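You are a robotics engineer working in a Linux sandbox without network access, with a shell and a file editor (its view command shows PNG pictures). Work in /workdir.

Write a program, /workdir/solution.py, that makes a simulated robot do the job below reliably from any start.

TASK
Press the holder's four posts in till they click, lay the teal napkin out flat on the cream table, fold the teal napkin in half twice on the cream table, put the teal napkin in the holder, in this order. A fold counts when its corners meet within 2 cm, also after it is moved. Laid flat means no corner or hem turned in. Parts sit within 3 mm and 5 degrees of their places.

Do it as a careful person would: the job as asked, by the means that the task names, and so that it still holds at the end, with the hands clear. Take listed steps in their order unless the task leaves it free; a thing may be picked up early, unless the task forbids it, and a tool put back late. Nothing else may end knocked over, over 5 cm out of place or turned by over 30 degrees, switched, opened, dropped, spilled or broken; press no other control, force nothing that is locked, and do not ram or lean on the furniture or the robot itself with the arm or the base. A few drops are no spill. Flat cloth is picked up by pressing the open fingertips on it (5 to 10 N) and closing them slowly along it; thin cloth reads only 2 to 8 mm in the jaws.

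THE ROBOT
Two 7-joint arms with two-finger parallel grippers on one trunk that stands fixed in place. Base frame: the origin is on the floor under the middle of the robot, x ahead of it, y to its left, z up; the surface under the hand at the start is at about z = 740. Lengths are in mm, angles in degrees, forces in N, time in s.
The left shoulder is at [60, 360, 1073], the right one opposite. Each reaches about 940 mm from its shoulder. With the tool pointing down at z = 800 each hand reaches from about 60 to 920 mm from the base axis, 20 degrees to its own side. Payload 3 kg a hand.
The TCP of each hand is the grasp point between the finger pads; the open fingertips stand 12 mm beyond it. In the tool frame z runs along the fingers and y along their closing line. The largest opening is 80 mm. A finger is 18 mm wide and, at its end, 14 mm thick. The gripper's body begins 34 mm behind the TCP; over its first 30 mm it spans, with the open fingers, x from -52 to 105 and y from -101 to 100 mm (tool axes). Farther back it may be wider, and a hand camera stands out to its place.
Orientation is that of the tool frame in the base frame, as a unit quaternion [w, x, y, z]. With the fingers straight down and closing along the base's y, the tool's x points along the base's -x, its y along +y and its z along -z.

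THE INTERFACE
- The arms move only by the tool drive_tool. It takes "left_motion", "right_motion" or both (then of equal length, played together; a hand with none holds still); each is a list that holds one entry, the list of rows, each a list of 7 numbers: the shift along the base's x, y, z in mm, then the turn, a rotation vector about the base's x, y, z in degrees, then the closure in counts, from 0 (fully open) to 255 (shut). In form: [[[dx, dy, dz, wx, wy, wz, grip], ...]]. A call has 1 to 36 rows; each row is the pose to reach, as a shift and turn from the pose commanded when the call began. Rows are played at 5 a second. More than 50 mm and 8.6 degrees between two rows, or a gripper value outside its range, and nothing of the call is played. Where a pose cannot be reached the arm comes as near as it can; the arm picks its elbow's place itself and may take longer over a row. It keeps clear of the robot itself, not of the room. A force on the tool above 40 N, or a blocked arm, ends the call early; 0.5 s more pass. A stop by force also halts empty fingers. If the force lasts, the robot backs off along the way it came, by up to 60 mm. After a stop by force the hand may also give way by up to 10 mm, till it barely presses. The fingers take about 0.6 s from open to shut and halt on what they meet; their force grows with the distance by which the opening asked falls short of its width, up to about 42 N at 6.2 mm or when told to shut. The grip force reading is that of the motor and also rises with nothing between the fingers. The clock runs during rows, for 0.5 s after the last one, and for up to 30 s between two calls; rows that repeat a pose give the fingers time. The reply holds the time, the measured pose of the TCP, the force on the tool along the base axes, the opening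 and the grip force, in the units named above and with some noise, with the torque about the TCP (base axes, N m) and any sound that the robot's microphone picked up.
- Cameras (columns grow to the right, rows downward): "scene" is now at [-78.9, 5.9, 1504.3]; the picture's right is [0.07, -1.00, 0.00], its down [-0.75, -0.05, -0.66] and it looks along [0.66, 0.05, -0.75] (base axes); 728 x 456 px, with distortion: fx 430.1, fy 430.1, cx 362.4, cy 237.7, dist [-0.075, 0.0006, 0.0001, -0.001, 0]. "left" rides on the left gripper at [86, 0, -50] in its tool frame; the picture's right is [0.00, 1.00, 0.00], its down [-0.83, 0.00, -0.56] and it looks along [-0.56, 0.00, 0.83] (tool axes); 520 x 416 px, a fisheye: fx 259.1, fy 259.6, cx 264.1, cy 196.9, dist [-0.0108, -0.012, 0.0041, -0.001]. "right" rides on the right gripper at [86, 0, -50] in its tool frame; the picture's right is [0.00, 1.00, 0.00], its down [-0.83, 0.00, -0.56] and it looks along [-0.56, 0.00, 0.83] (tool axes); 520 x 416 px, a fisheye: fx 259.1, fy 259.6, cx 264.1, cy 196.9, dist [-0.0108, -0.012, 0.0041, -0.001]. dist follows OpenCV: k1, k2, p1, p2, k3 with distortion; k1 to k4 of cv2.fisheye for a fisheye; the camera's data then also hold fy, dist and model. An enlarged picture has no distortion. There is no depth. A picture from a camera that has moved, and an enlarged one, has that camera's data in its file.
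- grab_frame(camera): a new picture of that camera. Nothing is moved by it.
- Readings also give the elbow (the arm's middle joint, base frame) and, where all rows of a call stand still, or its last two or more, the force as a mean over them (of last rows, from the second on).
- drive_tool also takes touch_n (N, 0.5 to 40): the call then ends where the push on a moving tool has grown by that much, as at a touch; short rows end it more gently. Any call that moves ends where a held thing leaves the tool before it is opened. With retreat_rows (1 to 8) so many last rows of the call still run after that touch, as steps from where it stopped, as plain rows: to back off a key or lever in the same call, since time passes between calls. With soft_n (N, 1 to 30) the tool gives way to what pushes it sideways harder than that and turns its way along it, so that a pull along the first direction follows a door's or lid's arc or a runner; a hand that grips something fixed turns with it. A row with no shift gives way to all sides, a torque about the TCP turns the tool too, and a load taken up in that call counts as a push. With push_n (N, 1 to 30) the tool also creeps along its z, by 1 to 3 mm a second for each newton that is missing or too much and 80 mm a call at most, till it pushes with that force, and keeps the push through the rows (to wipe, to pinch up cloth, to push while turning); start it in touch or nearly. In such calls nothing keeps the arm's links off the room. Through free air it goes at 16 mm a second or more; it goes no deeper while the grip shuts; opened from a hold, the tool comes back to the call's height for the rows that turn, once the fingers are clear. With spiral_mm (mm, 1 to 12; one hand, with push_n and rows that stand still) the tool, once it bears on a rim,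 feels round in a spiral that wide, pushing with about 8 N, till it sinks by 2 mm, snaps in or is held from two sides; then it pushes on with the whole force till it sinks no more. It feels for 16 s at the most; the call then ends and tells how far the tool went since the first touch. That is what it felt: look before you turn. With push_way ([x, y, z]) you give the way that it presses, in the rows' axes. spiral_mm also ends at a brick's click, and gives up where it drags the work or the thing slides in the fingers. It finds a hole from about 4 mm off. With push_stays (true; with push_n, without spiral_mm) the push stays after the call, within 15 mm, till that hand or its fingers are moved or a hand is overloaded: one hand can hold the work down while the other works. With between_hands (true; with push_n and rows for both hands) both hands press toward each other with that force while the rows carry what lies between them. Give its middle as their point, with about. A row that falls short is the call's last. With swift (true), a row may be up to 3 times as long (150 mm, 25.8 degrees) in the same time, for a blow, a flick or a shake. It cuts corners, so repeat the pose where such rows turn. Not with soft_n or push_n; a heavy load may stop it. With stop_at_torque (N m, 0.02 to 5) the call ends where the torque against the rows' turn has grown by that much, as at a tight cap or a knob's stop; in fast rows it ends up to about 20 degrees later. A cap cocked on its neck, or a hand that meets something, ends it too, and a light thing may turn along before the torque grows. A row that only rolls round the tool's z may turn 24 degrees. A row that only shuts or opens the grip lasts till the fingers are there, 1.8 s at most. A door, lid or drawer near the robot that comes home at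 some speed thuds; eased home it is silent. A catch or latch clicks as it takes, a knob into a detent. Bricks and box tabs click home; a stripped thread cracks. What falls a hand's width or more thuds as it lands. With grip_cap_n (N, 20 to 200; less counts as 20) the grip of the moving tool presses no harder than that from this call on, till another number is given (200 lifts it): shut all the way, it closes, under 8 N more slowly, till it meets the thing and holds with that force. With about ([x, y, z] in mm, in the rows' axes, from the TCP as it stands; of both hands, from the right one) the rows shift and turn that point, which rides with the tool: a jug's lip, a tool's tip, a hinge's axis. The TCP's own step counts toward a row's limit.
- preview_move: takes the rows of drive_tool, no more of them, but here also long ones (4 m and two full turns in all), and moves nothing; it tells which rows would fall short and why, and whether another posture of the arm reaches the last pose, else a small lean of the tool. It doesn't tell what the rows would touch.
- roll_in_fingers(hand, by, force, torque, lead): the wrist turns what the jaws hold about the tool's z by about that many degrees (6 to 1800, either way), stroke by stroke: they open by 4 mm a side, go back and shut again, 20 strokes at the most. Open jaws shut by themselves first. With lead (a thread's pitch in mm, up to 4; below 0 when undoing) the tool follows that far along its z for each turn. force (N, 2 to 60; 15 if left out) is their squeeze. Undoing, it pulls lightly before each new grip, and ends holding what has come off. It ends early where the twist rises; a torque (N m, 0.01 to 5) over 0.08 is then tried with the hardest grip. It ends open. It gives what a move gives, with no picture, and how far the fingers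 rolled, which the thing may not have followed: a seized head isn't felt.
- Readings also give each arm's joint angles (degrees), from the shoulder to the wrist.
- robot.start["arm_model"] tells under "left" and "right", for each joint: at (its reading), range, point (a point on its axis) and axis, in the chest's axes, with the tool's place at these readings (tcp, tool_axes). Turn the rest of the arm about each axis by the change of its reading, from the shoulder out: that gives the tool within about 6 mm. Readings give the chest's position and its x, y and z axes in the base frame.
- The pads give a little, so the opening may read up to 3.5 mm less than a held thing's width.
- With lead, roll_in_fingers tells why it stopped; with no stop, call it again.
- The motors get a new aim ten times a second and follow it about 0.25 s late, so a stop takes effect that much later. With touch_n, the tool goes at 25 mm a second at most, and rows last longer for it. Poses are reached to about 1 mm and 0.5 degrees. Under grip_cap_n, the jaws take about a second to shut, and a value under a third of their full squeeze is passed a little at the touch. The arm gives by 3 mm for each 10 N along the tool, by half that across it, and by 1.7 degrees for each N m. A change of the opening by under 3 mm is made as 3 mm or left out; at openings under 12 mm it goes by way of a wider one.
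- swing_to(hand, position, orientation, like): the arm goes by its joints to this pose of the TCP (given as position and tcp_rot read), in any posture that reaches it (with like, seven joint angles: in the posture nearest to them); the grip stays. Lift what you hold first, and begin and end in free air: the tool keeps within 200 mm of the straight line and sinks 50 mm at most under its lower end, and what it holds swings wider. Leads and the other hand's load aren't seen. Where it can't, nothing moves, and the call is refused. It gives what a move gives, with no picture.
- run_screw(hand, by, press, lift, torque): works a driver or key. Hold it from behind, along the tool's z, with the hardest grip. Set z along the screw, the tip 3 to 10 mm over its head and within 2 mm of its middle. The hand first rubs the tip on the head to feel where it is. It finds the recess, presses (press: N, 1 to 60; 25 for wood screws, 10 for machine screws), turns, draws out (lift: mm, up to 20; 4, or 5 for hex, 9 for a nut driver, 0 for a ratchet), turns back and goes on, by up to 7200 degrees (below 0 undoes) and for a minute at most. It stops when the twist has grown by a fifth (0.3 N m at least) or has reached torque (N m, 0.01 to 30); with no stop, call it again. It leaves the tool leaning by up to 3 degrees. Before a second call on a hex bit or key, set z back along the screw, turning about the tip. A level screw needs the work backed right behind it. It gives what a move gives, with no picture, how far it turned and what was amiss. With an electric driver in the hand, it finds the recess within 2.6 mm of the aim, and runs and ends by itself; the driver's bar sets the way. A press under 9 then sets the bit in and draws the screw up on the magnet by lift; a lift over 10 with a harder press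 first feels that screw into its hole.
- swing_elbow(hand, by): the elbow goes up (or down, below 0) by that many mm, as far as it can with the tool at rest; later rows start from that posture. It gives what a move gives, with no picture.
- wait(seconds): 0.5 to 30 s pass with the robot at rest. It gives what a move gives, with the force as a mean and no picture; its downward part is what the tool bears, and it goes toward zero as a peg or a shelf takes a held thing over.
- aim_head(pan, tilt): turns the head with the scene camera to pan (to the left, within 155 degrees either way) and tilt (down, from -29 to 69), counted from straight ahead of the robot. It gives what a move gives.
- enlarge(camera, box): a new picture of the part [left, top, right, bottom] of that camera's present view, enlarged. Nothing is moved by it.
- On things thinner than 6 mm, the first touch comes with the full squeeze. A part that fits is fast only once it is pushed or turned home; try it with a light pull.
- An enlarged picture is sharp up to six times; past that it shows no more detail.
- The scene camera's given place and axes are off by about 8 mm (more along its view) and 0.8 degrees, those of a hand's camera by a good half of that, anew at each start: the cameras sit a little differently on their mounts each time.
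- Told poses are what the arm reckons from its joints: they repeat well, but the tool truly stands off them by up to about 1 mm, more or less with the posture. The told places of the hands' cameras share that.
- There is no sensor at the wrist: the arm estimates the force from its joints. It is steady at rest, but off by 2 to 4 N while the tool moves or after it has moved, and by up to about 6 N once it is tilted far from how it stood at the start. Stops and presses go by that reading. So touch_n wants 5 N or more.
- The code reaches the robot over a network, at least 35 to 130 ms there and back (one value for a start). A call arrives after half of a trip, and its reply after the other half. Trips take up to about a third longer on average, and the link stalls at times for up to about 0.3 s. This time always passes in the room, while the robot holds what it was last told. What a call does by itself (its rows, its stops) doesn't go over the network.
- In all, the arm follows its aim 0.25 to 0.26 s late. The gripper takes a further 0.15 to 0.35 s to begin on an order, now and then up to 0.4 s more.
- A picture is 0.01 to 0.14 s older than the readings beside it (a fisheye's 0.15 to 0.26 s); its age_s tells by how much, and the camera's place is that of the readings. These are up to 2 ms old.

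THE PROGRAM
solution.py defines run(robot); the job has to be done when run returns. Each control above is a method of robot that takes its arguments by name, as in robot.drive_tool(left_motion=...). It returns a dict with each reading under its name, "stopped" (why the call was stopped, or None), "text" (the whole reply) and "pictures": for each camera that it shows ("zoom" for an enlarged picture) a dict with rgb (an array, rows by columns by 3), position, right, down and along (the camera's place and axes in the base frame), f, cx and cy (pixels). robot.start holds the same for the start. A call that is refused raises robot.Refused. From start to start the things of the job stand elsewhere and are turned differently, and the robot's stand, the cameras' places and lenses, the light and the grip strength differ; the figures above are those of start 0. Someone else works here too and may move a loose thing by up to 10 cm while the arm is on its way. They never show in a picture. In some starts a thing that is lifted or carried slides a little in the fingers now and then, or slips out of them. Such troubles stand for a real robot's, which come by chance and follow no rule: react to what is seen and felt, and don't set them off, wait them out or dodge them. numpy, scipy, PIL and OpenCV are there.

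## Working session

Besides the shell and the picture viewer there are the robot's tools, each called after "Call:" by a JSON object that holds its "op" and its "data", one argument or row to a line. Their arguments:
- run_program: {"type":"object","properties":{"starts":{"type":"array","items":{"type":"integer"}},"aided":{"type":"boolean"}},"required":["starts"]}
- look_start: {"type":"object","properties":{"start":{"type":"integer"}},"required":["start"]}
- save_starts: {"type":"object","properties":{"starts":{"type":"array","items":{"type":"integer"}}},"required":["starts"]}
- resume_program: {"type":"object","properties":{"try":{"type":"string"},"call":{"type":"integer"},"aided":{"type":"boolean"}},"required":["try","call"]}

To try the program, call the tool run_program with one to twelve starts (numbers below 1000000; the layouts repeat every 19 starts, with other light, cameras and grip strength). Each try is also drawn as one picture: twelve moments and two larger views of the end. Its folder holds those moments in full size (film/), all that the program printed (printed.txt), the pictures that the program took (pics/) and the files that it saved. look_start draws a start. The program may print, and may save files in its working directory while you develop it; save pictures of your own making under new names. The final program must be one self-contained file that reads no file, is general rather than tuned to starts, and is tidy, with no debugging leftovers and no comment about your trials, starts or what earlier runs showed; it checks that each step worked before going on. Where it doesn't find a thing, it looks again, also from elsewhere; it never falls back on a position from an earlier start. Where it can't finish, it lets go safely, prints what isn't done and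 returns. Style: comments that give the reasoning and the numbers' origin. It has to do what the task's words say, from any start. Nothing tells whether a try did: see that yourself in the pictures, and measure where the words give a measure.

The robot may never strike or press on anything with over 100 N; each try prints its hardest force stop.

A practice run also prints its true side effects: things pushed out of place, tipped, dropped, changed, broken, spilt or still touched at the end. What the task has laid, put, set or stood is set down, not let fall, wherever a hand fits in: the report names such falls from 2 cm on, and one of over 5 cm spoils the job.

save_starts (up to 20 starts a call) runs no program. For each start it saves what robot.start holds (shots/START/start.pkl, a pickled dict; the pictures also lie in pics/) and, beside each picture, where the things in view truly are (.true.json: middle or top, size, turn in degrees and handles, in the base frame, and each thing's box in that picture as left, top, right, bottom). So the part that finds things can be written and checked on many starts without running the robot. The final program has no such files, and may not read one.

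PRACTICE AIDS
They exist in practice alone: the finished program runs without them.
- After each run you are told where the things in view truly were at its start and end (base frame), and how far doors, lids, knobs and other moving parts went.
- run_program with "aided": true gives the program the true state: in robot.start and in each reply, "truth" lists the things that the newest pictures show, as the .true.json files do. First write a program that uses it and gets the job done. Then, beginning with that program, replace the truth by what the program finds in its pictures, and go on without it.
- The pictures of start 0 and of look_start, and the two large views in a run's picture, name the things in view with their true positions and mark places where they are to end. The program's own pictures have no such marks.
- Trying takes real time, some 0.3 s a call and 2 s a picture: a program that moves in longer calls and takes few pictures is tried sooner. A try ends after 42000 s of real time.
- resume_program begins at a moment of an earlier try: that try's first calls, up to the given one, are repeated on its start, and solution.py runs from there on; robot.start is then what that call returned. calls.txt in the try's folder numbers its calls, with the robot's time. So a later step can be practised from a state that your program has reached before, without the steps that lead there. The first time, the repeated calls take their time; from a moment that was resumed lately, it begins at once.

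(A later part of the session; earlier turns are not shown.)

```bash
cd /workdir; for s in 0 7; do echo == $s; awk '/^zone/,0' runs/016_start$s/log.txt | grep -v "as was asked" | sed 's/; the commanded pose.*{/ {/; s/stopped in //; s/ lean \[ *-\?0\.[0-9]* *-\?0\.[0-9]* *\]//g; s/np.float64//g; s/array//g; s/\.0\b//g; s/  */ /g' | cut -c1-210 | grep -v "stop: row.*touch" | head -42; done; ls runs/016_start0; ls runs/016_start0/pics | grep png | tail -45 | tr '\n' ' '
```

```text
== 0
zone 122.36565290305546 375 753.7617644612499
SEE round0 area 0.195 [([[635, 243, 756], [653, 93, 747], [706, 264, 787], [718, 358, 741]], 0.2, 816)] t 318.5
 choice far tips [1, 3]
 pinch left <[733.2 320.3 752. ] yaw -69> z 754.6 F [ 0.1 -0.4 8. ] -> [733.9 319.7 754.9] w 1.4 t 331.2
 pinch right <[659.1 127.9 752. ] yaw 85 lean [ 1. 12.]> z 755 F [-1.5 -0.2 6.2] -> [660.3 128.9 754.8] w 0 t 337.6
SEE round1 area 0.219 [([[632, 244, 758], [666, 90, 747], [744, 293, 763], [708, 361, 741]], 0.22, 808)] t 348
 choice far tips [1, 3]
 pinch left <[727.8 325.1 752. ] yaw -61> z 754.7 F [-0.3 -1.3 8.5] -> [728.5 325.1 754.8] w 2.4 t 365.6
 pinch right <[666.3 125.1 752. ] yaw 93 lean [-0.5 12. ]> z 755.3 F [-1.2 0.4 7.2] -> [667.5 125.3 755.6] w 2.2 t 371.8
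 stretch 331 [(-4.7), (3.2)] [2.2, 1.4]
 stretch 351 [(-0.6), (-1.3)] [0.7, 1.4]
 stretch 520 [(-2.5), (0.6)] [0.7, 1.4]
 laid [<[593.8 375.8 758.1] yaw -51>, <[ 593.5 -131.4 759.2] yaw 103>] [0.7, 1.4] [([ 0.8, -1.7, 2.1]), ([-1.8, -0.7, 1.8])]
SEE round2 area 0.21 [([[365, -114, 630], [509, -126, 741], [423, -69, 775], [426, -38, 741]], 0.23, 782)] t 406.4
 choice far tips []
 pinch left <[ 582.7 -119.9 752. ] yaw -57 lean [ 6.5 -10.1]> z 757.9 F [ 0.7 -1. 6.5] -> [ 582.8 -119.9 757.8] w 2.9 t 428.3
 pinch right <[ 400.4 -178.9 752. ] yaw 35> z 755.2 F [-0.7 -1.4 7.2] -> [ 400.8 -178.2 754.7] w 0 t 435.3
SEE round3 area 0.219 [([[353, -140, 626], [518, -115, 740], [420, -75, 773], [420, -37, 741]], 0.24, 780)] t 445.3
 choice far tips []
 pinch left <[ 585.9 -113.8 752. ] yaw -54 lean [ 7. -9.7]> z 755.4 F [ 1.2 -0.9 7. ] -> [ 586.1 -113.6 755.6] w 2.2 t 462.4
 pinch right <[ 398.7 -181.1 752. ] yaw 41> z 755.2 F [ 0.3 -0.9 8.1] -> [ 399.4 -180.8 755.3] w 1.7 t 469.6
 stretch 266 [(-7), (4.9)] [1.9, 1.7]
 laid [<[734.5 248.2 758.3] yaw 18>, <[733.2 -4.4 757.1] yaw 114>] [1.9, 1.7] [([-1.4, -2.1, 3.8]), ([-0.9, 1.3, 0. ])]
SEE round4 area 0.74 [([[356, 177, 740], [623, 281, 742], [724, 73, 741], [581, -67, 741]], 0.71, 763)] t 497.7
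 choice far tips [3]
 stop: row 1 (left hand): the force on the tool passed its limit at 60 N (the readings are from after the {'left': <[404.9 175.2 753.6] yaw -13>}
 pinch left <[404.2 175.8 752. ] yaw -13> z 753.5 F [-1.8 -0.5 12.9] -> [405.2 175.1 753.5] w 1.9 t 517.9
 pinch right <[770.2 68.7 752. ] yaw 186 lean [27.9 2.8]> z 756.4 F [-0.5 -0.8 6.3] -> [770.9 69.3 756.7] w 2.9 t 528.6
 stretch 483 [(-8.2), (6.4)] [1.9, 2.6]
 laid [<[753.5 357.1 759.4] yaw -87>, <[ 754.2 -112.7 761.2] yaw 112>] [1.9, 2.6] [([ 0.4, -3.6, 2.1]), ([-1.4, 1.5, 3.6])]
SEE round5 area 0.483 [([[741, 428, 753], [548, 137, 763], [748, -55, 742], [561, 115, 747]], 0.48, 766)] t 558.5
 choice far tips []
 pinch left <[741.4 385. 752. ] yaw 66> z 754 F [ 0.2 -0.8 7.2] -> [742.3 385.1 754.1] w 1.7 t 575.3
 pinch right <[765.7 -48.3 752. ] yaw 94 lean [-0.8 12. ]> z 755.4 F [-2.1 -0.4 6.5] -> [767.2 -47.7 755.5] w 1.9 t 585.9
 stretch 519 [(-2.9), (1.6)] [1.7, 1.9]
 laid [<[753.6 376.1 758. ] yaw 64>, <[ 753.1 -131.1 758.4] yaw 93>] [1.7, 1.9] [([-1.1, -1.3, 1.4]), ([-0.6, 0.8, 0.6])]
SEE last area 0.51 [([[739, 397, 745], [517, 125, 762], [752, -140, 752], [528, 137, 745]], 0.49, 762)] t 613.1
== 7
zone 171.27232808820983 227 728.8660990033511
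SEE round0 area 0.203 [([[411, 277, 741], [541, 198, 746], [450, 296, 812], [418, 423, 741]], 0.18, 812)] t 267.6
 choice far tips [1, 3]
 pinch left <[445.8 391.8 752. ] yaw -46> z 753.9 F [-2. -1.2 13.4] -> [446.4 391.6 754.1] w 0 t 281.8
 pinch right <[523.4 225.8 752. ] yaw 118> z 756 F [-0.2 -1.6 6. ] -> [523.4 226.5 756.2] w 2.5 t 292.4
SEE round1 area 0.193 [([[411, 276, 741], [542, 197, 741], [461, 297, 808], [405, 413, 741]], 0.18, 809)] t 302.5
 choice far tips [1, 3]
 pinch left <[436.7 387.7 752. ] yaw -41> z 753.9 F [-1.5 0.2 9.6] -> [437.1 388.3 754. ] w 0 t 315.9
 stop: row 6 (right hand): the held thing left the tool {'right': <[526.5 227.6 757. ] yaw 117>}
 pinch right <[525.3 226.6 752. ] yaw 117> z 756 F [ 1. -0.9 6.9] -> [526.5 227.6 757. ] w 3.8 t 321.9
SEE round2 area 0.235 [([[411, 275, 741], [509, 154, 741], [508, 355, 757], [395, 400, 741]], 0.23, 798)] t 332.9
 choice far tips [3]
 stop: row 4 (left hand): the force on the tool passed its limit at 48 N (the readings are from after the {'left': <[428.5 377.5 753.6] yaw -33>}
 stop: row 7 (left hand): the force on the tool passed its limit at 44 N (the readings are from after the {'left': <[428. 377. 754.] yaw -34>}
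 pinch left <[428.4 377.2 752. ] yaw -33> z 753.6 F [-1.3 -0.1 3.3] -> [428. 377. 754.] w 2 t 348.9
 pinch right <[545.8 197.3 752. ] yaw 150> z 754.2 F [-0.8 -1.3 7. ] -> [546.5 198.1 754.4] w 2.3 t 359.8
 ELBOW [-27.9, 411, 1383.1] <[ 450.1 367.9 1159.5] yaw -72> [17.4, -31.9, -15.4, 135.5, -7.7, 75.6, -65.8]
 ELBOW [-27.9, 411, 1383.1] <[ 450. 367.6 1159.4] yaw -72> [17.4, -31.9, -15.4, 135.6, -7.7, 75.6, -65.8]
 stretch 391 [(-5.9), (5.3)] [2, 2.2]
 ELBOW [-143.9, 428, 1319] <[ 330.4 360.9 1138.8] yaw -71> [14.5, -55.6, -10.6, 153.2, -9, 82.2, -61.7]
 laid [<[729. 360. 760.5] yaw -72>, <[728.2 -16.8 760.1] yaw 112>] [2, 2.2] [([-0.5, -3.6, 3.4]), ([-1.5, 3.9, 0.6])]
SEE round3 area 0.627 [([[454, 205, 741], [575, -100, 741], [722, 132, 741], [797, 318, 745]], 0.6, 770)] t 390.1
 choice adjacent [0, 1, 3]
 pinch left <[493.6 190.9 752. ] yaw -15> z 753.7 F [ 0. -1.4 5.7] -> [494.1 190.4 753.7] w 2.2 t 406.9
 pinch right <[596.5 -72. 752. ] yaw 59> z 753.7 F [-0.6 -1.3 6.7] -> [597.8 -71.5 753.9] w 0 t 413.5
SEE round4 area 0.633 [([[454, 209, 753], [581, -100, 756], [722, 132, 741], [793, 321, 746]], 0.6, 770)] t 423.2
 choice far tips [1, 3]
 pinch left <[774.3 293.7 752. ] yaw 39> z 753.8 F [-1.3 -0.4 8.1] -> [774.6 293.4 754.4] w 2 t 434.8
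 pinch right <[600.7 -70.9 752. ] yaw 67> z 753.8 F [-0.6 -0.6 6.4] -> [601.7 -70.1 753.8] w 0 t 445.6
SEE round5 area 0.651 [([[454, 217, 751], [582, -100, 762], [722, 132, 741], [779, 323, 743]], 0.61, 767)] t 460.3
 choice far tips [0]
 pinch left <[774.3 287.5 752. ] yaw 47> z 753.6 F [-0.8 -0.3 6.7] -> [776.4 288.2 758.2] w 6.8 t 477.1
 pinch right <[601.8 -72. 752. ] yaw 63> z 753.6 F [-1.1 -1.5 7.1] -> [603.2 -71.6 753.6] w 0 t 483.9
SEE last area 0.661 [([[457, 222, 746], [583, -100, 764], [722, 132, 741], [797, 318, 741]], 0.62, 767)] t 494.4
calls.txt
film
film.png
log.txt
pics
printed.txt
seen.pkl
solution.py
state.pkl
138_scene.png 149_right.png 162_right.png 166_right.png 183_left.png 186_left.png 199_scene.png 210_right.png 221_right.png 225_right.png 241_scene.png 242_scene.png 244_right.png 258_scene.png 259_scene.png 260_zoom.png 262_left.png 263_right.png 277_scene.png 278_zoom.png 280_left.png 281_right.png 300_scene.png 307_scene.png 308_zoom.png 310_left.png 311_right.png 325_scene.png 326_zoom.png 328_left.png 329_right.png 343_scene.png 350_scene.png 351_zoom.png 353_left.png 354_right.png 368_scene.png 375_scene.png 376_zoom.png 378_left.png 379_right.png 393_scene.png 400_scene.png 401_zoom.png 402_scene.png 
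```

```bash
cd /workdir; cat > /tmp/seen.py <<'E'
import sys; sys.path.insert(0,'/workdir/src')
from dev import *
m=load_mod()
ims=[]
W=int(sys.argv[1]); cols=int(sys.argv[2])
for d in sys.argv[3:]:
    d,_,sel=d.partition(':')
    S=pickle.load(open(f'/workdir/runs/{d}/seen.pkl','rb'))
    idx=eval(sel) if sel else range(len(S))
    for i in idx:
        s=S[i]
        v=m.View(s['picture'],s['mount'])
        C=np.array(s['truth']['own_corners']) if s['truth'] else None
        ch=m.Chart((620,70) ,np.array([300.,330.]),1.5)
        im=v.sample(ch.grid(742)).copy()
        im=np.clip(255*(im/255.)**.8,0,255).astype(np.uint8)
        if C is not None:
            for k,c in enumerate(C):
                p=ch.cells(v.on_level(v.project(c),742)[0]).astype(int)
                cv2.circle(im,tuple(map(int,p)),5,(255,0,0),1); cv2.putText(im,str(k),tuple(map(int,p+6)),0,.55,(255,0,0),2)
        cv2.putText(im,d.split('start')[1]+':'+s['tag']+(' %.2f'%s['truth']['lies_open'] if s['truth'] else ''),(3,18),0,.7,(255,255,0),2)
        ims.append(im)
sheet(ims,cols,W)
E
python /tmp/seen.py 270 7 016_start0 016_start2 016_start7 016_start9
```

```text
(no output)
```

View /workdir/v/a.png

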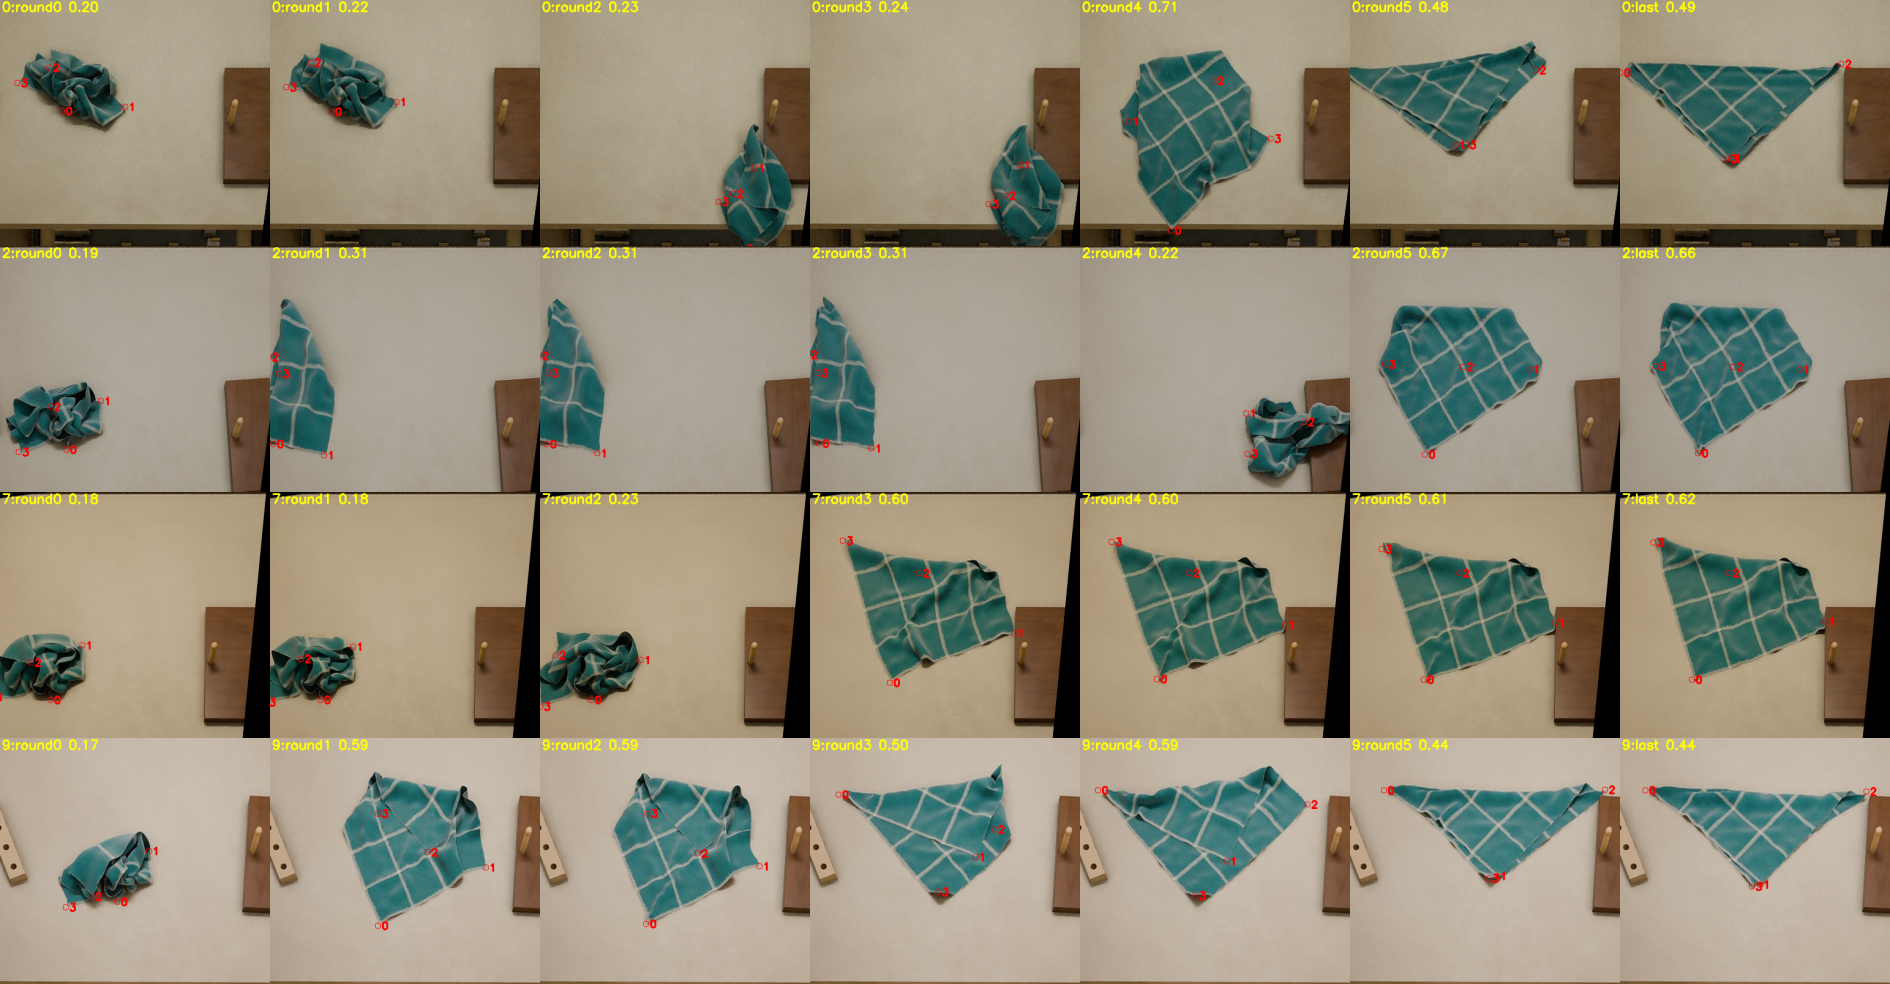

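```bash
cd /workdir; python - <<'E'
import sys; sys.path.insert(0,'/workdir/src')
from dev import *
S=pickle.load(open('runs/016_start0/seen.pkl','rb')); print(S[0]['truth']); print(S[4]['picture']['rgb'].shape)
S2=pickle.load(open('runs/016_start7/seen.pkl','rb')); S3=pickle.load(open('runs/016_start9/seen.pkl','rb'))
sheet([S[4]['picture']['rgb'],S2[3]['picture']['rgb'],S3[1]['picture']['rgb'],S[6]['picture']['rgb']],2,800)
E
grep -n "" runs/016_start7/calls.txt | sed -n '236,246p' | cut -c1-250
```

```text
{'name': 'teal napkin', 'centre': [692.0, 213.0, 761.0], 'corners': [[653.0, 93.0, 747.0], [778.0, 303.0, 748.0], [718.0, 358.0, 741.0], [602.0, 145.0, 752.0]], 'top_z': 816.0, 'own_corners': [[635.0, 243.0, 756.0], [653.0, 93.0, 747.0], [706.0, 264.0, 787.0], [718.0, 358.0, 741.0]], 'lies_open': 0.2}
(453, 728, 3)
236:236 371.1 s drive_tool
237:237 371.2 s grab_frame
238:238 373.9 s drive_tool
239:239 379.3 s drive_tool
240:240 382.2 s drive_tool
241:241 384.6 s drive_tool
242:242 387.1 s swing_to
243:243 390.1 s swing_to
244:244 390.2 s grab_frame
245:245 390.2 s enlarge
246:246 393.9 s drive_tool
```

View /workdir/v/a.png

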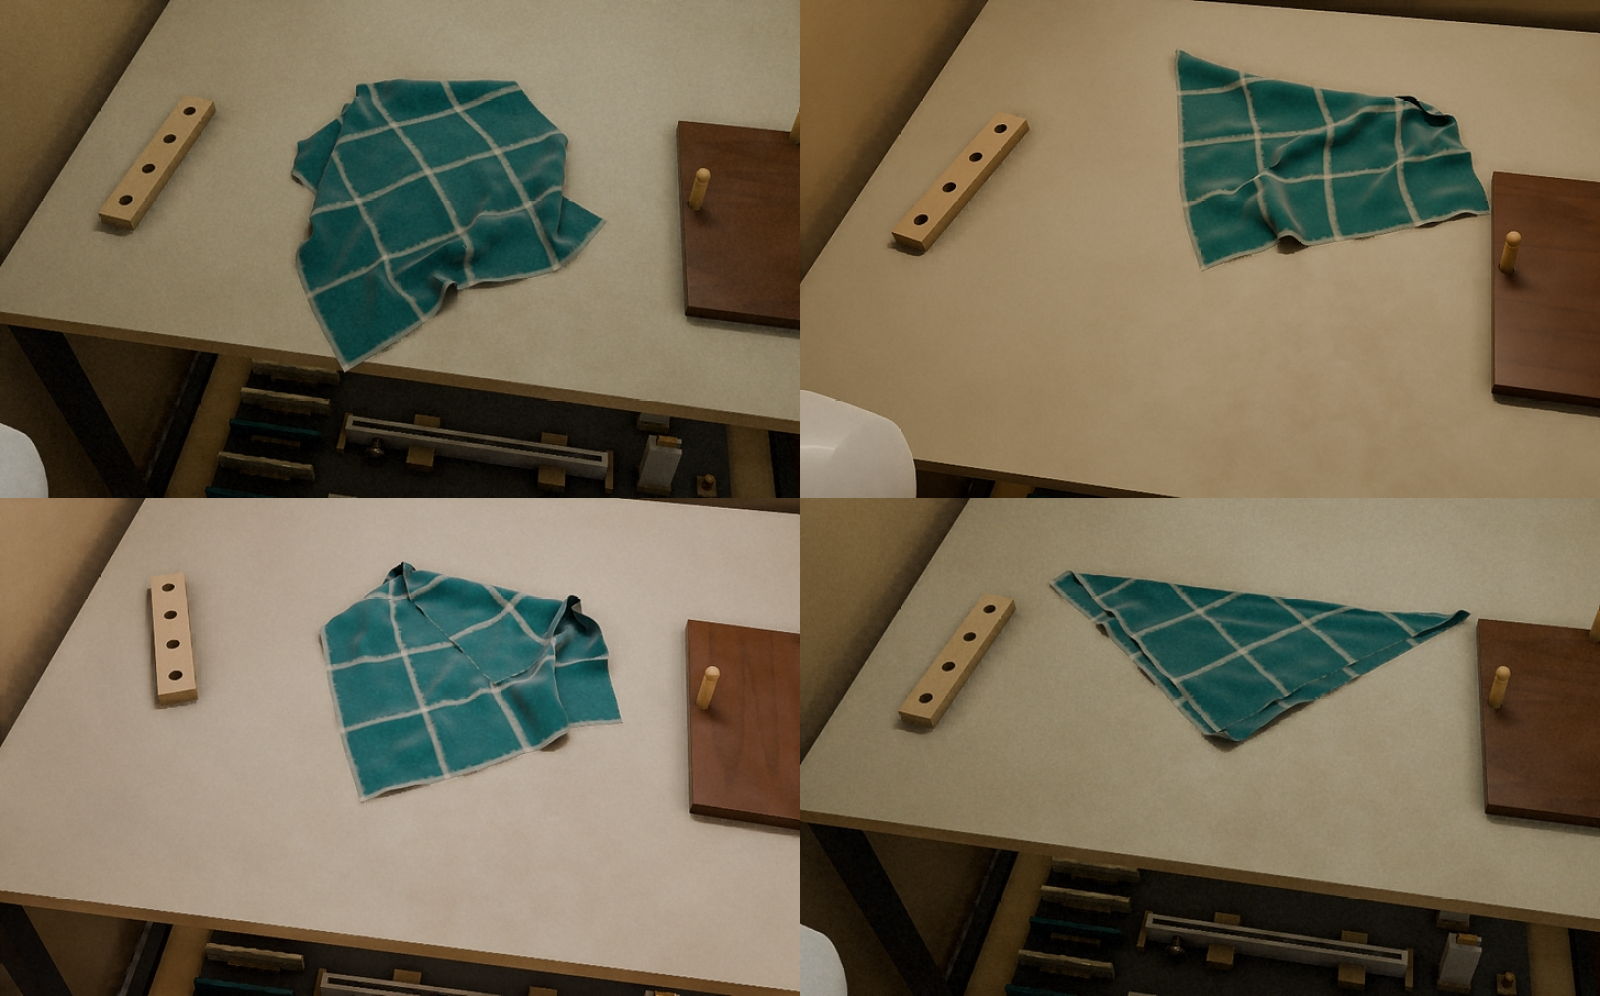

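```bash
cd /workdir; grep -l spiral runs/*/solution.py | tr '\n' ' '; echo; for r in 011_start1 013_start1; do echo == $r; awk '/def (set_in|press_home|insert|feel)/,/^$/' runs/$r/solution.py | grep -v DEV | cut -c1-150; done | head -90; grep -h -i "spiral\|felt\|gave up" runs/00[5-9]*/printed.txt runs/01*/log.txt | cut -c1-220 | head -12; nproc; pip list 2>/dev/null | head -30 | tr '\n' ' ' | sed 's/  */ /g'
```

```text
runs/008_start7/solution.py runs/009_start0/solution.py runs/009_start18/solution.py runs/009_start5/solution.py runs/009_start7/solution.py runs/010_start0/solution.py runs/010_start1/solution.py runs/010_start15/solution.py runs/010_start16/solution.py runs/010_start17/solution.py runs/010_start18/solution.py runs/010_start5/solution.py runs/010_start7/solution.py runs/011_start1/solution.py runs/011_start15/solution.py runs/011_start17/solution.py runs/011_start32/solution.py runs/011_start5/solution.py runs/011_start7/solution.py runs/012_start32/solution.py 
== 011_start1
    def press_home(self, hand, pose, feel):
        """Sets the held post into the hole at that pose and presses it till it clicks."""
        def height():
            return self.rig.pose(hand).p[2]

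    def insert(self, hand, hole):
        """Presses the held post into that hole; True once it has clicked."""
        tilt = self.rig.pose(hand).tilt
        for attempt in range(4):
            place = placed(HOLES[hole], self.room.holder)
            pose = self.pose_over(hand, place, HOLDER_Z, tilt)
            if pose is None:
                return False
            # From 15 mm back and 60 mm up, the camera sees the hole past the post's foot.
            self.room.travel(hand, pose.moved(at(-15 * heading(pose.yaw), 60)), rest=1)
            if not self.room.holds_post(hand):
                return False
            found = find_hole(self.room.look(hand), place, 14.0)
            if found is None:
                self.room.refind_holder()
            elif self.press_home(hand, Pose(at(found, pose.p[2]), pose.yaw, pose.lean), 5 + 2 * attempt):
                self.room.let_go_post(hand)
                self.room.seated.add(hole)
                return True
            else:
                self.rig.go({hand: self.rig.pose(hand).moved(30 * UP)}, speed=50)
        return False

== 013_start1
    def press_home(self, hand, pose):
        """Sets the held post into the hole at that pose and presses it till it clicks."""
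        def height():
            return self.rig.pose(hand).p[2]

    def insert(self, hand, hole):
        """Presses the held post into that hole; True once it has clicked."""
        tilt = self.rig.pose(hand).tilt
        for _ in range(3):
            place = placed(HOLES[hole], self.room.holder)
            pose = self.pose_over(hand, place, HOLDER_Z, tilt)
            if pose is None:
                return False
            # From 15 mm back and 60 mm up, the camera sees the hole past the post's foot.
            self.room.travel(hand, pose.moved(at(-15 * heading(pose.yaw), 60)), rest=1)
            if not self.room.holds_post(hand):
                return False
            found = find_hole(self.room.look(hand), place, 14.0)
            if found is None:
                self.room.refind_holder()
            elif self.press_home(hand, Pose(at(found, pose.p[2]), pose.yaw, pose.lean)):
                self.room.let_go_post(hand)
                self.room.seated.add(hole)
                return True
            else:
                self.rig.go({hand: self.rig.pose(hand).moved(30 * UP)}, speed=50)
        return False

  push {'spiral_mm': 4} <[746.2 -77.7 794.8] yaw 22 lean [-0.1  0.7]> [-0.6  0.8  0.6] False t 180.2
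  push {'spiral_mm': 6} <[740.7 -78.6 770.7] yaw 23 lean [1.8 0.7]> [0.4 0.7 1.1] False t 200.7
  push {'spiral_mm': 8} <[728.  -80.8 770.1] yaw 23 lean [0.1 0.2]> [-1.7 -1.6  2.6] False t 219.2
  push {'spiral_mm': 10} <[731.3 -82.7 770. ] yaw 22 lean [0.1 0.2]> [-1.  -0.5  0.7] False t 232.2
  push {'spiral_mm': 4} <[ 551.6 -262.   784.2] yaw 10 lean [ 5.2 -0.1]> [-1.7  0.3  1.4] True t 186.0
  push {'spiral_mm': 4} <[555.7  -0.2 779.7] yaw -37 lean [ 4.3 -2. ]> [-2.1  0.8  1.8] True t 93.8
  push {'spiral_mm': 4} <[ 730.8 -105.5  784.7] yaw 21 lean [0.2 0.2]> [-0.6  5.2  7.7] True t 169.2
  push {'spiral_mm': 4} <[610.3 -19.1 784. ] yaw -35 lean [ 2.1 -1.6]> [-1.9 -0.3  1.6] True t 68.1
  push {'spiral_mm': 4} <[ 485.2 -132.4  785.1] yaw -50 lean [ 0.5 -1.9]> [-1.2  0.8  1.3] True t 101.5
  push {'spiral_mm': 4} <[368.1  -3.9 784.4] yaw -51 lean [ 0.4 -0.3]> [ 2.  -1.2  8.4] False t 173.2
  push {'spiral_mm': 5} <[ 747.  -249.4  797.6] yaw 8 lean [0.2 0.4]> [0.4 1.9 5.8] False t 157.4
  push {'spiral_mm': 7} <[ 739.4 -248.6  794.4] yaw 9 lean [ 0.1 -0.4]> [-0.4 -2.8  6.9] False t 195.4
2
```

```bash
cd /workdir; cat /tmp/ins.py; python /tmp/ins.py 015 016 | cut -c1-150 | head -60
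```

```text
import re,ast,glob,sys,numpy as np
v=lambda x: None if x=='None' else np.array([float(a) for a in x.strip('[]').split()])
for d in sorted(sum((glob.glob(f'/workdir/runs/{r}_*') for r in sys.argv[1:]),[])):
    L=open(d+'/log.txt').read().split('\n'); out=[]
    for i,l in enumerate(L):
        if 'set_in' not in l: continue
        m=re.match(r'\s*set_in hole (None|\[[^\]]*\]) foot (\[[^\]]*\]) ([\d.]+) <(\[[^\]]*\]) yaw (-?\d+) lean (\[[^\]]*\])> (.*)',l)
        hole,foot,sc,p,yaw=v(m[1]),v(m[2]),float(m[3]),v(m[4]),np.radians(float(m[5]))
        if hole is None or abs(p[2]-799)>2.5: continue
        R=np.array([[np.cos(yaw),np.sin(yaw)],[-np.sin(yaw),np.cos(yaw)]])
        t=min(ast.literal_eval(m[7]),key=lambda t:np.hypot(t[0][0]-p[0],t[0][1]-p[1]))
        n=0;res=None
        for x in L[i+1:]:
            if 'stop' in x: continue
            if 'push' not in x: break
            q=v(re.search(r'<(\[[^\]]*\])',x)[1]); n+=1
            if q[2]<p[2]-5: res=q; break
        if res is not None and t[1]<3:
            f=lambda a:'%4.1f,%4.1f'%tuple(R@a)
            out.append(f"{'L' if yaw<-0.3 or p[1]>-60 and yaw<0 else 'R'} in-hole {f(res[:2]-hole)} foot {f(foot-p[:2])} true {f(np.array(t[0][:2])-p[:2])} n{n}")
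    print(d[-10:],' | '.join(out))
015_start1 L in-hole -91.9,-10.9 foot -4.6, 0.7 true -0.5,-0.2 n2 | L in-hole  2.4,-0.7 foot -2.2, 1.0 true -2.8, 0.5 n2 | R in-hole  2.2, 0.9 foot -2
15_start13 L in-hole -112.0, 7.8 foot  0.7, 0.1 true -0.3,-0.0 n2 | L in-hole  1.1, 0.1 foot -0.1, 0.4 true -1.0, 0.3 n1 | R in-hole  0.4, 0.6 foot -0
15_start15 L in-hole -237.9,54.0 foot -0.0,-1.3 true  1.4,-0.5 n2 | L in-hole  1.0, 0.7 foot -0.3,-0.8 true  0.3,-0.4 n1 | R in-hole  3.4,-0.5 foot -2
15_start17 R in-hole  1.4, 0.1 foot -1.0, 0.2 true -0.9,-0.5 n2 | R in-hole  1.0, 0.3 foot -0.6, 0.5 true -0.4,-0.8 n2 | R in-hole  0.3,-0.2 foot  0.0
015_start5 L in-hole  0.9, 0.6 foot -0.3,-0.3 true  1.1,-0.0 n2
015_start7 L in-hole -0.4,-1.4 foot  1.3, 1.3 true -0.8, 1.5 n2 | L in-hole -0.1,-1.4 foot  0.7, 1.5 true -1.1, 2.0 n1 | L in-hole -0.3,-1.0 foot -0.2
016_start0 L in-hole -2.3, 0.3 foot  0.6, 0.1 true  0.2, 0.0 n6 | L in-hole  1.8,-0.1 foot -0.3, 0.3 true -0.9, 0.4 n2 | R in-hole  3.2,-0.0 foot -1.4
16_start11 L in-hole  1.8, 0.2 foot  0.2,-0.6 true -1.2, 1.0 n1 | L in-hole -2.9, 0.4 foot  1.6,-0.3 true -0.1, 0.5 n8
16_start14 
16_start16 L in-hole -0.2,-0.6 foot  1.8, 0.3 true  0.1,-0.0 n1 | L in-hole  1.1,-0.1 foot  0.7, 0.9 true -0.1,-0.0 n15
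016_start2 L in-hole  0.3, 0.3 foot  0.8, 0.0 true -0.7, 0.7 n1 | L in-hole  1.4,-0.5 foot  1.2, 0.3 true -0.6, 0.1 n2 | L in-hole -0.2,-0.5 foot  1.4
016_start4 
016_start7 L in-hole  1.0,-0.9 foot  1.9, 0.8 true -0.9, 2.1 n2 | L in-hole  2.3,-0.8 foot  2.0, 0.4 true -0.1, 2.1 n8 | L in-hole  0.0,-0.8 foot  1.5
016_start9 L in-hole  0.2, 0.8 foot  1.0,-0.3 true -0.6,-0.6 n1 | L in-hole  1.0,-0.2 foot  0.2,-0.1 true -1.4,-0.5 n1 | R in-hole  2.0,-0.5 foot -2.0
```

```bash
cd /workdir; cp -r src /tmp/src_016; python - <<'E'
exec(open('/tmp/ed.py').read())
between(B,'def find_foot(','def yellowness','')
sub(B,'''def post_contrast(view, colours, feet, axes, sunk=0.0, shown=52.0):
    """How well posts with these feet and axes (n by 3) fit, `sunk` deep in a hole, with shafts `shown` so far up.''','''def post_contrast(view, colours, feet, axes, sunk=0.0):
    """How well posts with these feet and axes (n by 3) fit the picture, `sunk` deep in a hole.''')
sub(B,'np.linspace(sunk + 2, shown, 10)','np.linspace(sunk + 2, 52, 10)')
sub(D,'''LIGHT_PUSH = 9.0    # well over the 4 N by which the force reading may be off
''','''SIGHT = 45.0        # with a held post's foot so high over a hole, the camera sees the hole past it
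PECK = 2.5          # aiming so far under a rim presses on it with 8 N, as the arm gives 3 mm for 10 N
# A hole takes a foot within 1 mm. Places to try, along and across the hand; a post can only swivel along it.
PECKS = ((0, 0), (1.4, 0), (-1.4, 0), (0.7, 1.2), (0.7, -1.2), (-0.7, 1.2), (-0.7, -1.2), (2.8, 0), (-2.8, 0))
''')
sub(D,'''        self.stood = None                   # where that post was stood, if it was
''','''        self.stood = None                   # where that post was stood, if it was
        self.offset = None                  # the TCP from a hole as seen, with the held post in it (hand's axes)
''')
between(D,'    def lift(self, hand):','    def take_from_block','''    def lift(self, hand):
        self.rig.go({hand: self.rig.pose(hand).moved(22 * UP)}, speed=50)
        self.rig.go({hand: self.rig.pose(hand).at_height(TRAVEL_Z)})

    def crosswise(self, hand, pose):
        """That pose turned a quarter round the vertical, or None if the hand has no room for it."""
        return self.room.pose_at(hand, pose.p, pose.yaw, (90, -90), (pose.tilt,))

    def regrip_crosswise(self, hand, pose):
        """Lets go of the standing post and shuts on it from a quarter turn away, which centres it both ways."""
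        pose = self.crosswise(hand, pose) or pose
        self.rig.set_jaws([hand], POST_JAWS, rows=3)
        self.rig.go({hand: pose}, speed=60, rest=1)
        self.room.settle(hand, pose)
        self.rig.set_jaws([hand], 0.0, rows=3)

    def sight_hole(self, hand, pose):
        """Where the hand's camera puts the hole under that pose, or None."""
        self.room.travel(hand, pose.at_height(HOLDER_Z + POST_HOLD + SIGHT), rest=2)
        return find_hole(self.room.look(hand), pose.p[:2], 14.0)

''')
sub(D,'''        self.in_block = [k for k in self.in_block if k != seat]
        self.lift("left")
''','''        self.in_block = [k for k in self.in_block if k != seat]
        # The seat is a hole at the holder's height, and this is where the hand stands with the post in it.
        # Measuring that takes out both the camera's error and the post's place in the jaws.
        pose = self.rig.pose("left")
        self.rig.go({"left": pose.moved(22 * UP)}, speed=50)
        hole = self.sight_hole("left", pose)
        self.offset = None if hole is None else placed(pose.p[:2] - hole, (0, 0, -pose.yaw))
        log("  seat offset", self.offset)  # DEV
''')
sub(D,'''                    return None
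                self.lift(hand)
                return hand
''','''                    return None
                if foot_z == self.room.level_at(place):
                    self.regrip_crosswise(hand, self.rig.pose(hand))
                self.lift(hand)
                return hand
''')
sub(D,'''        stood, self.stood = self.stood, None
''','''        stood, self.stood, self.offset = self.stood, None, None
''')
between(D,'    def bear(self, hand, pose):','    def reached_by','''    def bear(self, hand, pose):
        """Lowers the held post onto what it would just touch at that pose, and returns the TCP's height.

        It feels its way from 30 mm up, since the post may have slid down in the fingers.
        """
        self.rig.go({hand: pose.moved(30 * UP)}, rest=1)
        for _ in range(3):
            self.room.settle(hand, pose.at_height(self.rig.pose(hand).p[2]))
            if not self.rig.go({hand: pose.moved(3 * UP)}, touch_n=7)["stopped"]:
                break
            # A touch can be a false one; a true one stops the next step too.
            level = self.rig.pose(hand).p[2]
            if self.peck(hand, pose.at_height(level)) > level - 1:
                return self.rig.pose(hand).p[2]
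        return self.peck(hand, pose)

    def peck(self, hand, pose):
        """Sets the held post down lightly at that pose. Rubbing or pressing longer would swivel it in the jaws."""
        over = pose.moved(3 * UP)
        self.rig.follow({hand: [self.rig.pose(hand).at_height(over.p[2] + PECK), over]}, speed=40, rest=1)
        self.room.settle(hand, over)
        self.rig.go({hand: pose.moved(-PECK * UP)}, speed=15, rest=1)
        log("  peck", pose, self.rig.pose(hand).p, self.rig.force(hand), "t", self.rig.now["time_s"])  # DEV
        return self.rig.pose(hand).p[2]

    def stand(self, hand):
        """Stands the held post on open table and leaves it."""
        spot = self.relay_spot()
        pose = self.pose_over(hand, spot, TABLE_Z, self.rig.pose(hand).tilt) or self.pose_over(hand, spot, TABLE_Z)
        self.room.travel(hand, pose.moved(30 * UP))
        if self.room.holds_post(hand):
            self.bear(hand, pose)
            self.push_down(hand, 7)
            self.stood = spot
        self.room.let_go_post(hand)

    def aim(self, hand, pose):
        """The pose that has the held post's foot at the mouth of the hole near that pose, or None."""
        for _ in range(2):      # the second look is from straight above it, as at the block
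            hole = self.sight_hole(hand, pose)
            if hole is None:
                return None
            pose = Pose(at(hole, pose.p[2]), pose.yaw, pose.lean)
        offset, turned = self.offset, self.crosswise(hand, pose)
        if offset is None:
            # The camera's error turns with the hand, so a second look from a quarter turn away shows it.
            other = turned and self.sight_hole(hand, turned)
            swing = np.array([placed(np.eye(2), (0, 0, p.yaw)).T for p in (pose, turned or pose)])
            offset = np.zeros(2) if other is None else np.linalg.solve(swing[0] - swing[1], other - hole)
        log("  aim", hand, hole, offset, self.offset is None, [t for t in devtruth(self.rig, "beech post") if t[0][2] > 800], self.rig.pose(hand))  # DEV
        return Pose(at(placed(offset, (*hole, pose.yaw)), pose.p[2]), pose.yaw, pose.lean)

    def set_in(self, hand, pose):
        """Feels for the hole round that pose; True once the foot has gone in."""
        rim = self.bear(hand, pose)
        if rim < pose.p[2] - PECK + 0.8:
            return True
        for spot in PECKS[rim < pose.p[2] + 1:]:
            if not self.room.holds_post(hand):
                break
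            if self.peck(hand, Pose(at(placed(spot, (*pose.p[:2], pose.yaw)), rim), pose.yaw, pose.lean)) < rim - PECK + 0.8:
                return True
        return False

    def press_home(self, hand):
        """Presses the post that has entered a hole till it clicks; True if it has."""
        clicks = self.rig.clicks
        for _ in range(3):
            if not self.room.holds_post(hand):
                break
            self.push_down(hand, 12)    # down to the catch
            grip = self.rig.pose(hand)
            if self.rig.clicks > clicks:
                break
            # The hard push goes on the ball: in a grip the post would jam, as the arm gives sideways.
            home = Pose(at(grip.p, POST_FOOT_Z + POST_LENGTH + TIP), grip.yaw)
            self.rig.set_jaws([hand], POST_JAWS, rows=3)
            self.rig.follow({hand: [grip.at_height(home.p[2] + 16), home.moved(16 * UP)]}, speed=100)
            self.rig.set_jaws([hand], 0.0)
            self.rig.go({hand: home.moved(-3 * UP)}, touch_n=7)
            if self.rig.pose(hand).p[2] < home.p[2] - 2:    # no post under the fingers
                break
            self.push_down(hand, 30)
            if self.rig.clicks > clicks:
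                break
            # It is wedged aslant.
            self.rig.go({hand: home.moved(16 * UP)}, speed=100)
            self.rig.set_jaws([hand], POST_JAWS)
            self.rig.go({hand: grip}, speed=60)
            self.regrip_crosswise(hand, grip)
        if self.rig.clicks > clicks:
            self.room.let_go_post(hand)
        return self.rig.clicks > clicks

    def insert(self, hand, hole):
        """Presses the held post into that hole; True once it has clicked."""
        for _ in range(2):
            pose = self.pose_over(hand, placed(HOLES[hole], self.room.holder), HOLDER_Z, self.rig.pose(hand).tilt)
            if pose is None or not self.room.holds_post(hand):
                break
            pose = self.aim(hand, pose)
            if pose is None:
                self.room.refind_holder()
            elif self.room.holds_post(hand) and self.set_in(hand, pose) and self.press_home(hand):
                self.room.seated.add(hole)
                return True
            else:
                self.lift(hand)
                break
        return False

''')
sub(D,'''            devdrop(self, hand)  # DEV
''','')
sub(D,'def devdrop(posts, hand): pass  # DEV\n','')
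E
tail -22 src/d_posts.py; cat src/z1.py
```

```text
            for hand in HANDS:
                for hole in empty:
                    if self.reached_by(hand, hole):
                        return hole
            # 620 mm from the shoulder, every hole lies within the 765 that a hand reaches upright.
            self.room.slide_holder(np.r_[within_reach("right", self.room.holder, 620.0), self.room.holder[2]], 20, 20)
        raise Trouble("a hole of the holder is out of reach")

    def run(self):
        for _ in range(20):     # a post takes one round, two if it changes hands, more if it slips
            hole = self.next_hole()
            hand = self.take_loose(hole) if self.loose else self.take_from_block()
            if hand is None:
                continue
            self.loose = not (self.reached_by(hand, hole, self.rig.pose(hand).tilt) and self.insert(hand, hole))
            if len(self.room.seated) == 4:
                return
            if self.loose and self.room.holds_post(hand):
                self.stand(hand)
            if not self.loose and hand == "right":
                self.room.park([hand])
        raise Trouble("a post would not go in")
def run(robot):
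    t0=time.time()
    room=Room(robot)
    try:
        ok=room.survey() or room.survey()
        log('survey',ok,room.table,room.holder,room.block,room.rig.now['time_s'])
        Posts(room).run()
        log('posts done',room.rig.now['time_s'])
        aside=np.array([np.clip(room.holder[0],room.table[0]-195,660), room.table[1]-495+142, 90*round(room.holder[2]/90)])
        print('aside',room.slide_holder(aside))
    except Trouble as e:
        print('trouble',e)
    room.park(); room.look('scene')
    pickle.dump(dict(mount=room.rig.mount,cream=room.cream,table=room.table,holder=room.holder,block=room.block,home=room.home,seated=room.seated),open('state.pkl','wb'))
    print(room.seated, round(time.time()-t0), room.rig.now['time_s'])
```

```bash
cd /workdir; python - <<'E'
exec(open('/tmp/ed.py').read())
sub(D,'PECK = 2.5          # aiming so far under a rim presses on it with 8 N, as the arm gives 3 mm for 10 N\n','PECK = 2.0          # aiming so far under a rim presses on it with 7 N, as the arm gives 3 mm for 10 N\nENTERED = 5.0       # a foot that sinks so far is past the rim; the catch is 10 mm down\n')
between(D,'    def bear(self, hand, pose):','    def stand(','''    def peck(self, hand, pose):
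        """Sets the held post down lightly at that pose, lets it sink if it will, and returns the TCP's height.

        Rubbing it along, or pressing harder, would swivel it in the jaws.
        """
        over = pose.moved(3 * UP)
        self.rig.follow({hand: [self.rig.pose(hand).at_height(over.p[2] + PECK), over]}, speed=40, rest=1)
        self.room.settle(hand, over)
        level = pose.p[2]
        for _ in range(4):
            self.rig.go({hand: (pose if level == pose.p[2] else self.rig.pose(hand)).at_height(level - PECK)}, speed=15)
            sunk, level = level - self.rig.pose(hand).p[2], self.rig.pose(hand).p[2]
            if sunk < 0.4 * PECK:
                break
        log("  peck", pose, self.rig.pose(hand).p, self.rig.force(hand), "t", self.rig.now["time_s"])  # DEV
        return level

    def bear(self, hand, pose):
        """Lowers the held post onto what it should just touch at that pose, and returns the TCP's height.

        It feels its way from 30 mm up, since the post may have slid down in the fingers.
        """
        self.rig.go({hand: pose.moved(30 * UP)}, rest=1)
        for _ in range(3):
            if not self.rig.go({hand: pose.moved(5 * UP)}, touch_n=7)["stopped"]:
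                break
            level = self.rig.pose(hand).p[2]
            if self.peck(hand, pose.at_height(level)) > level - ENTERED:    # else the touch was a false one
                return self.rig.pose(hand).p[2]
        return self.peck(hand, pose)

''')
sub(D,'            self.push_down(hand, 7)\n','')
between(D,'    def set_in(','    def press_home','''    def set_in(self, hand, pose):
        """Feels for the hole round that pose; True once the foot has gone in."""
        rim = self.bear(hand, pose)
        if rim < pose.p[2] - ENTERED:
            return True
        for spot in PECKS:
            if not self.room.holds_post(hand):
                break
            if self.peck(hand, Pose(at(placed(spot, (*pose.p[:2], pose.yaw)), rim), pose.yaw, pose.lean)) < rim - ENTERED:
                return True
        return False

''')
sub(D,'PECKS = ((0, 0), (1.4, 0)','PECKS = ((1.4, 0)')
E
python src/build.py z1.py && python -c "import ast;ast.parse(open('solution.py').read())"; grep -n LIGHT_PUSH solution.py
```

```text
1398 lines
```

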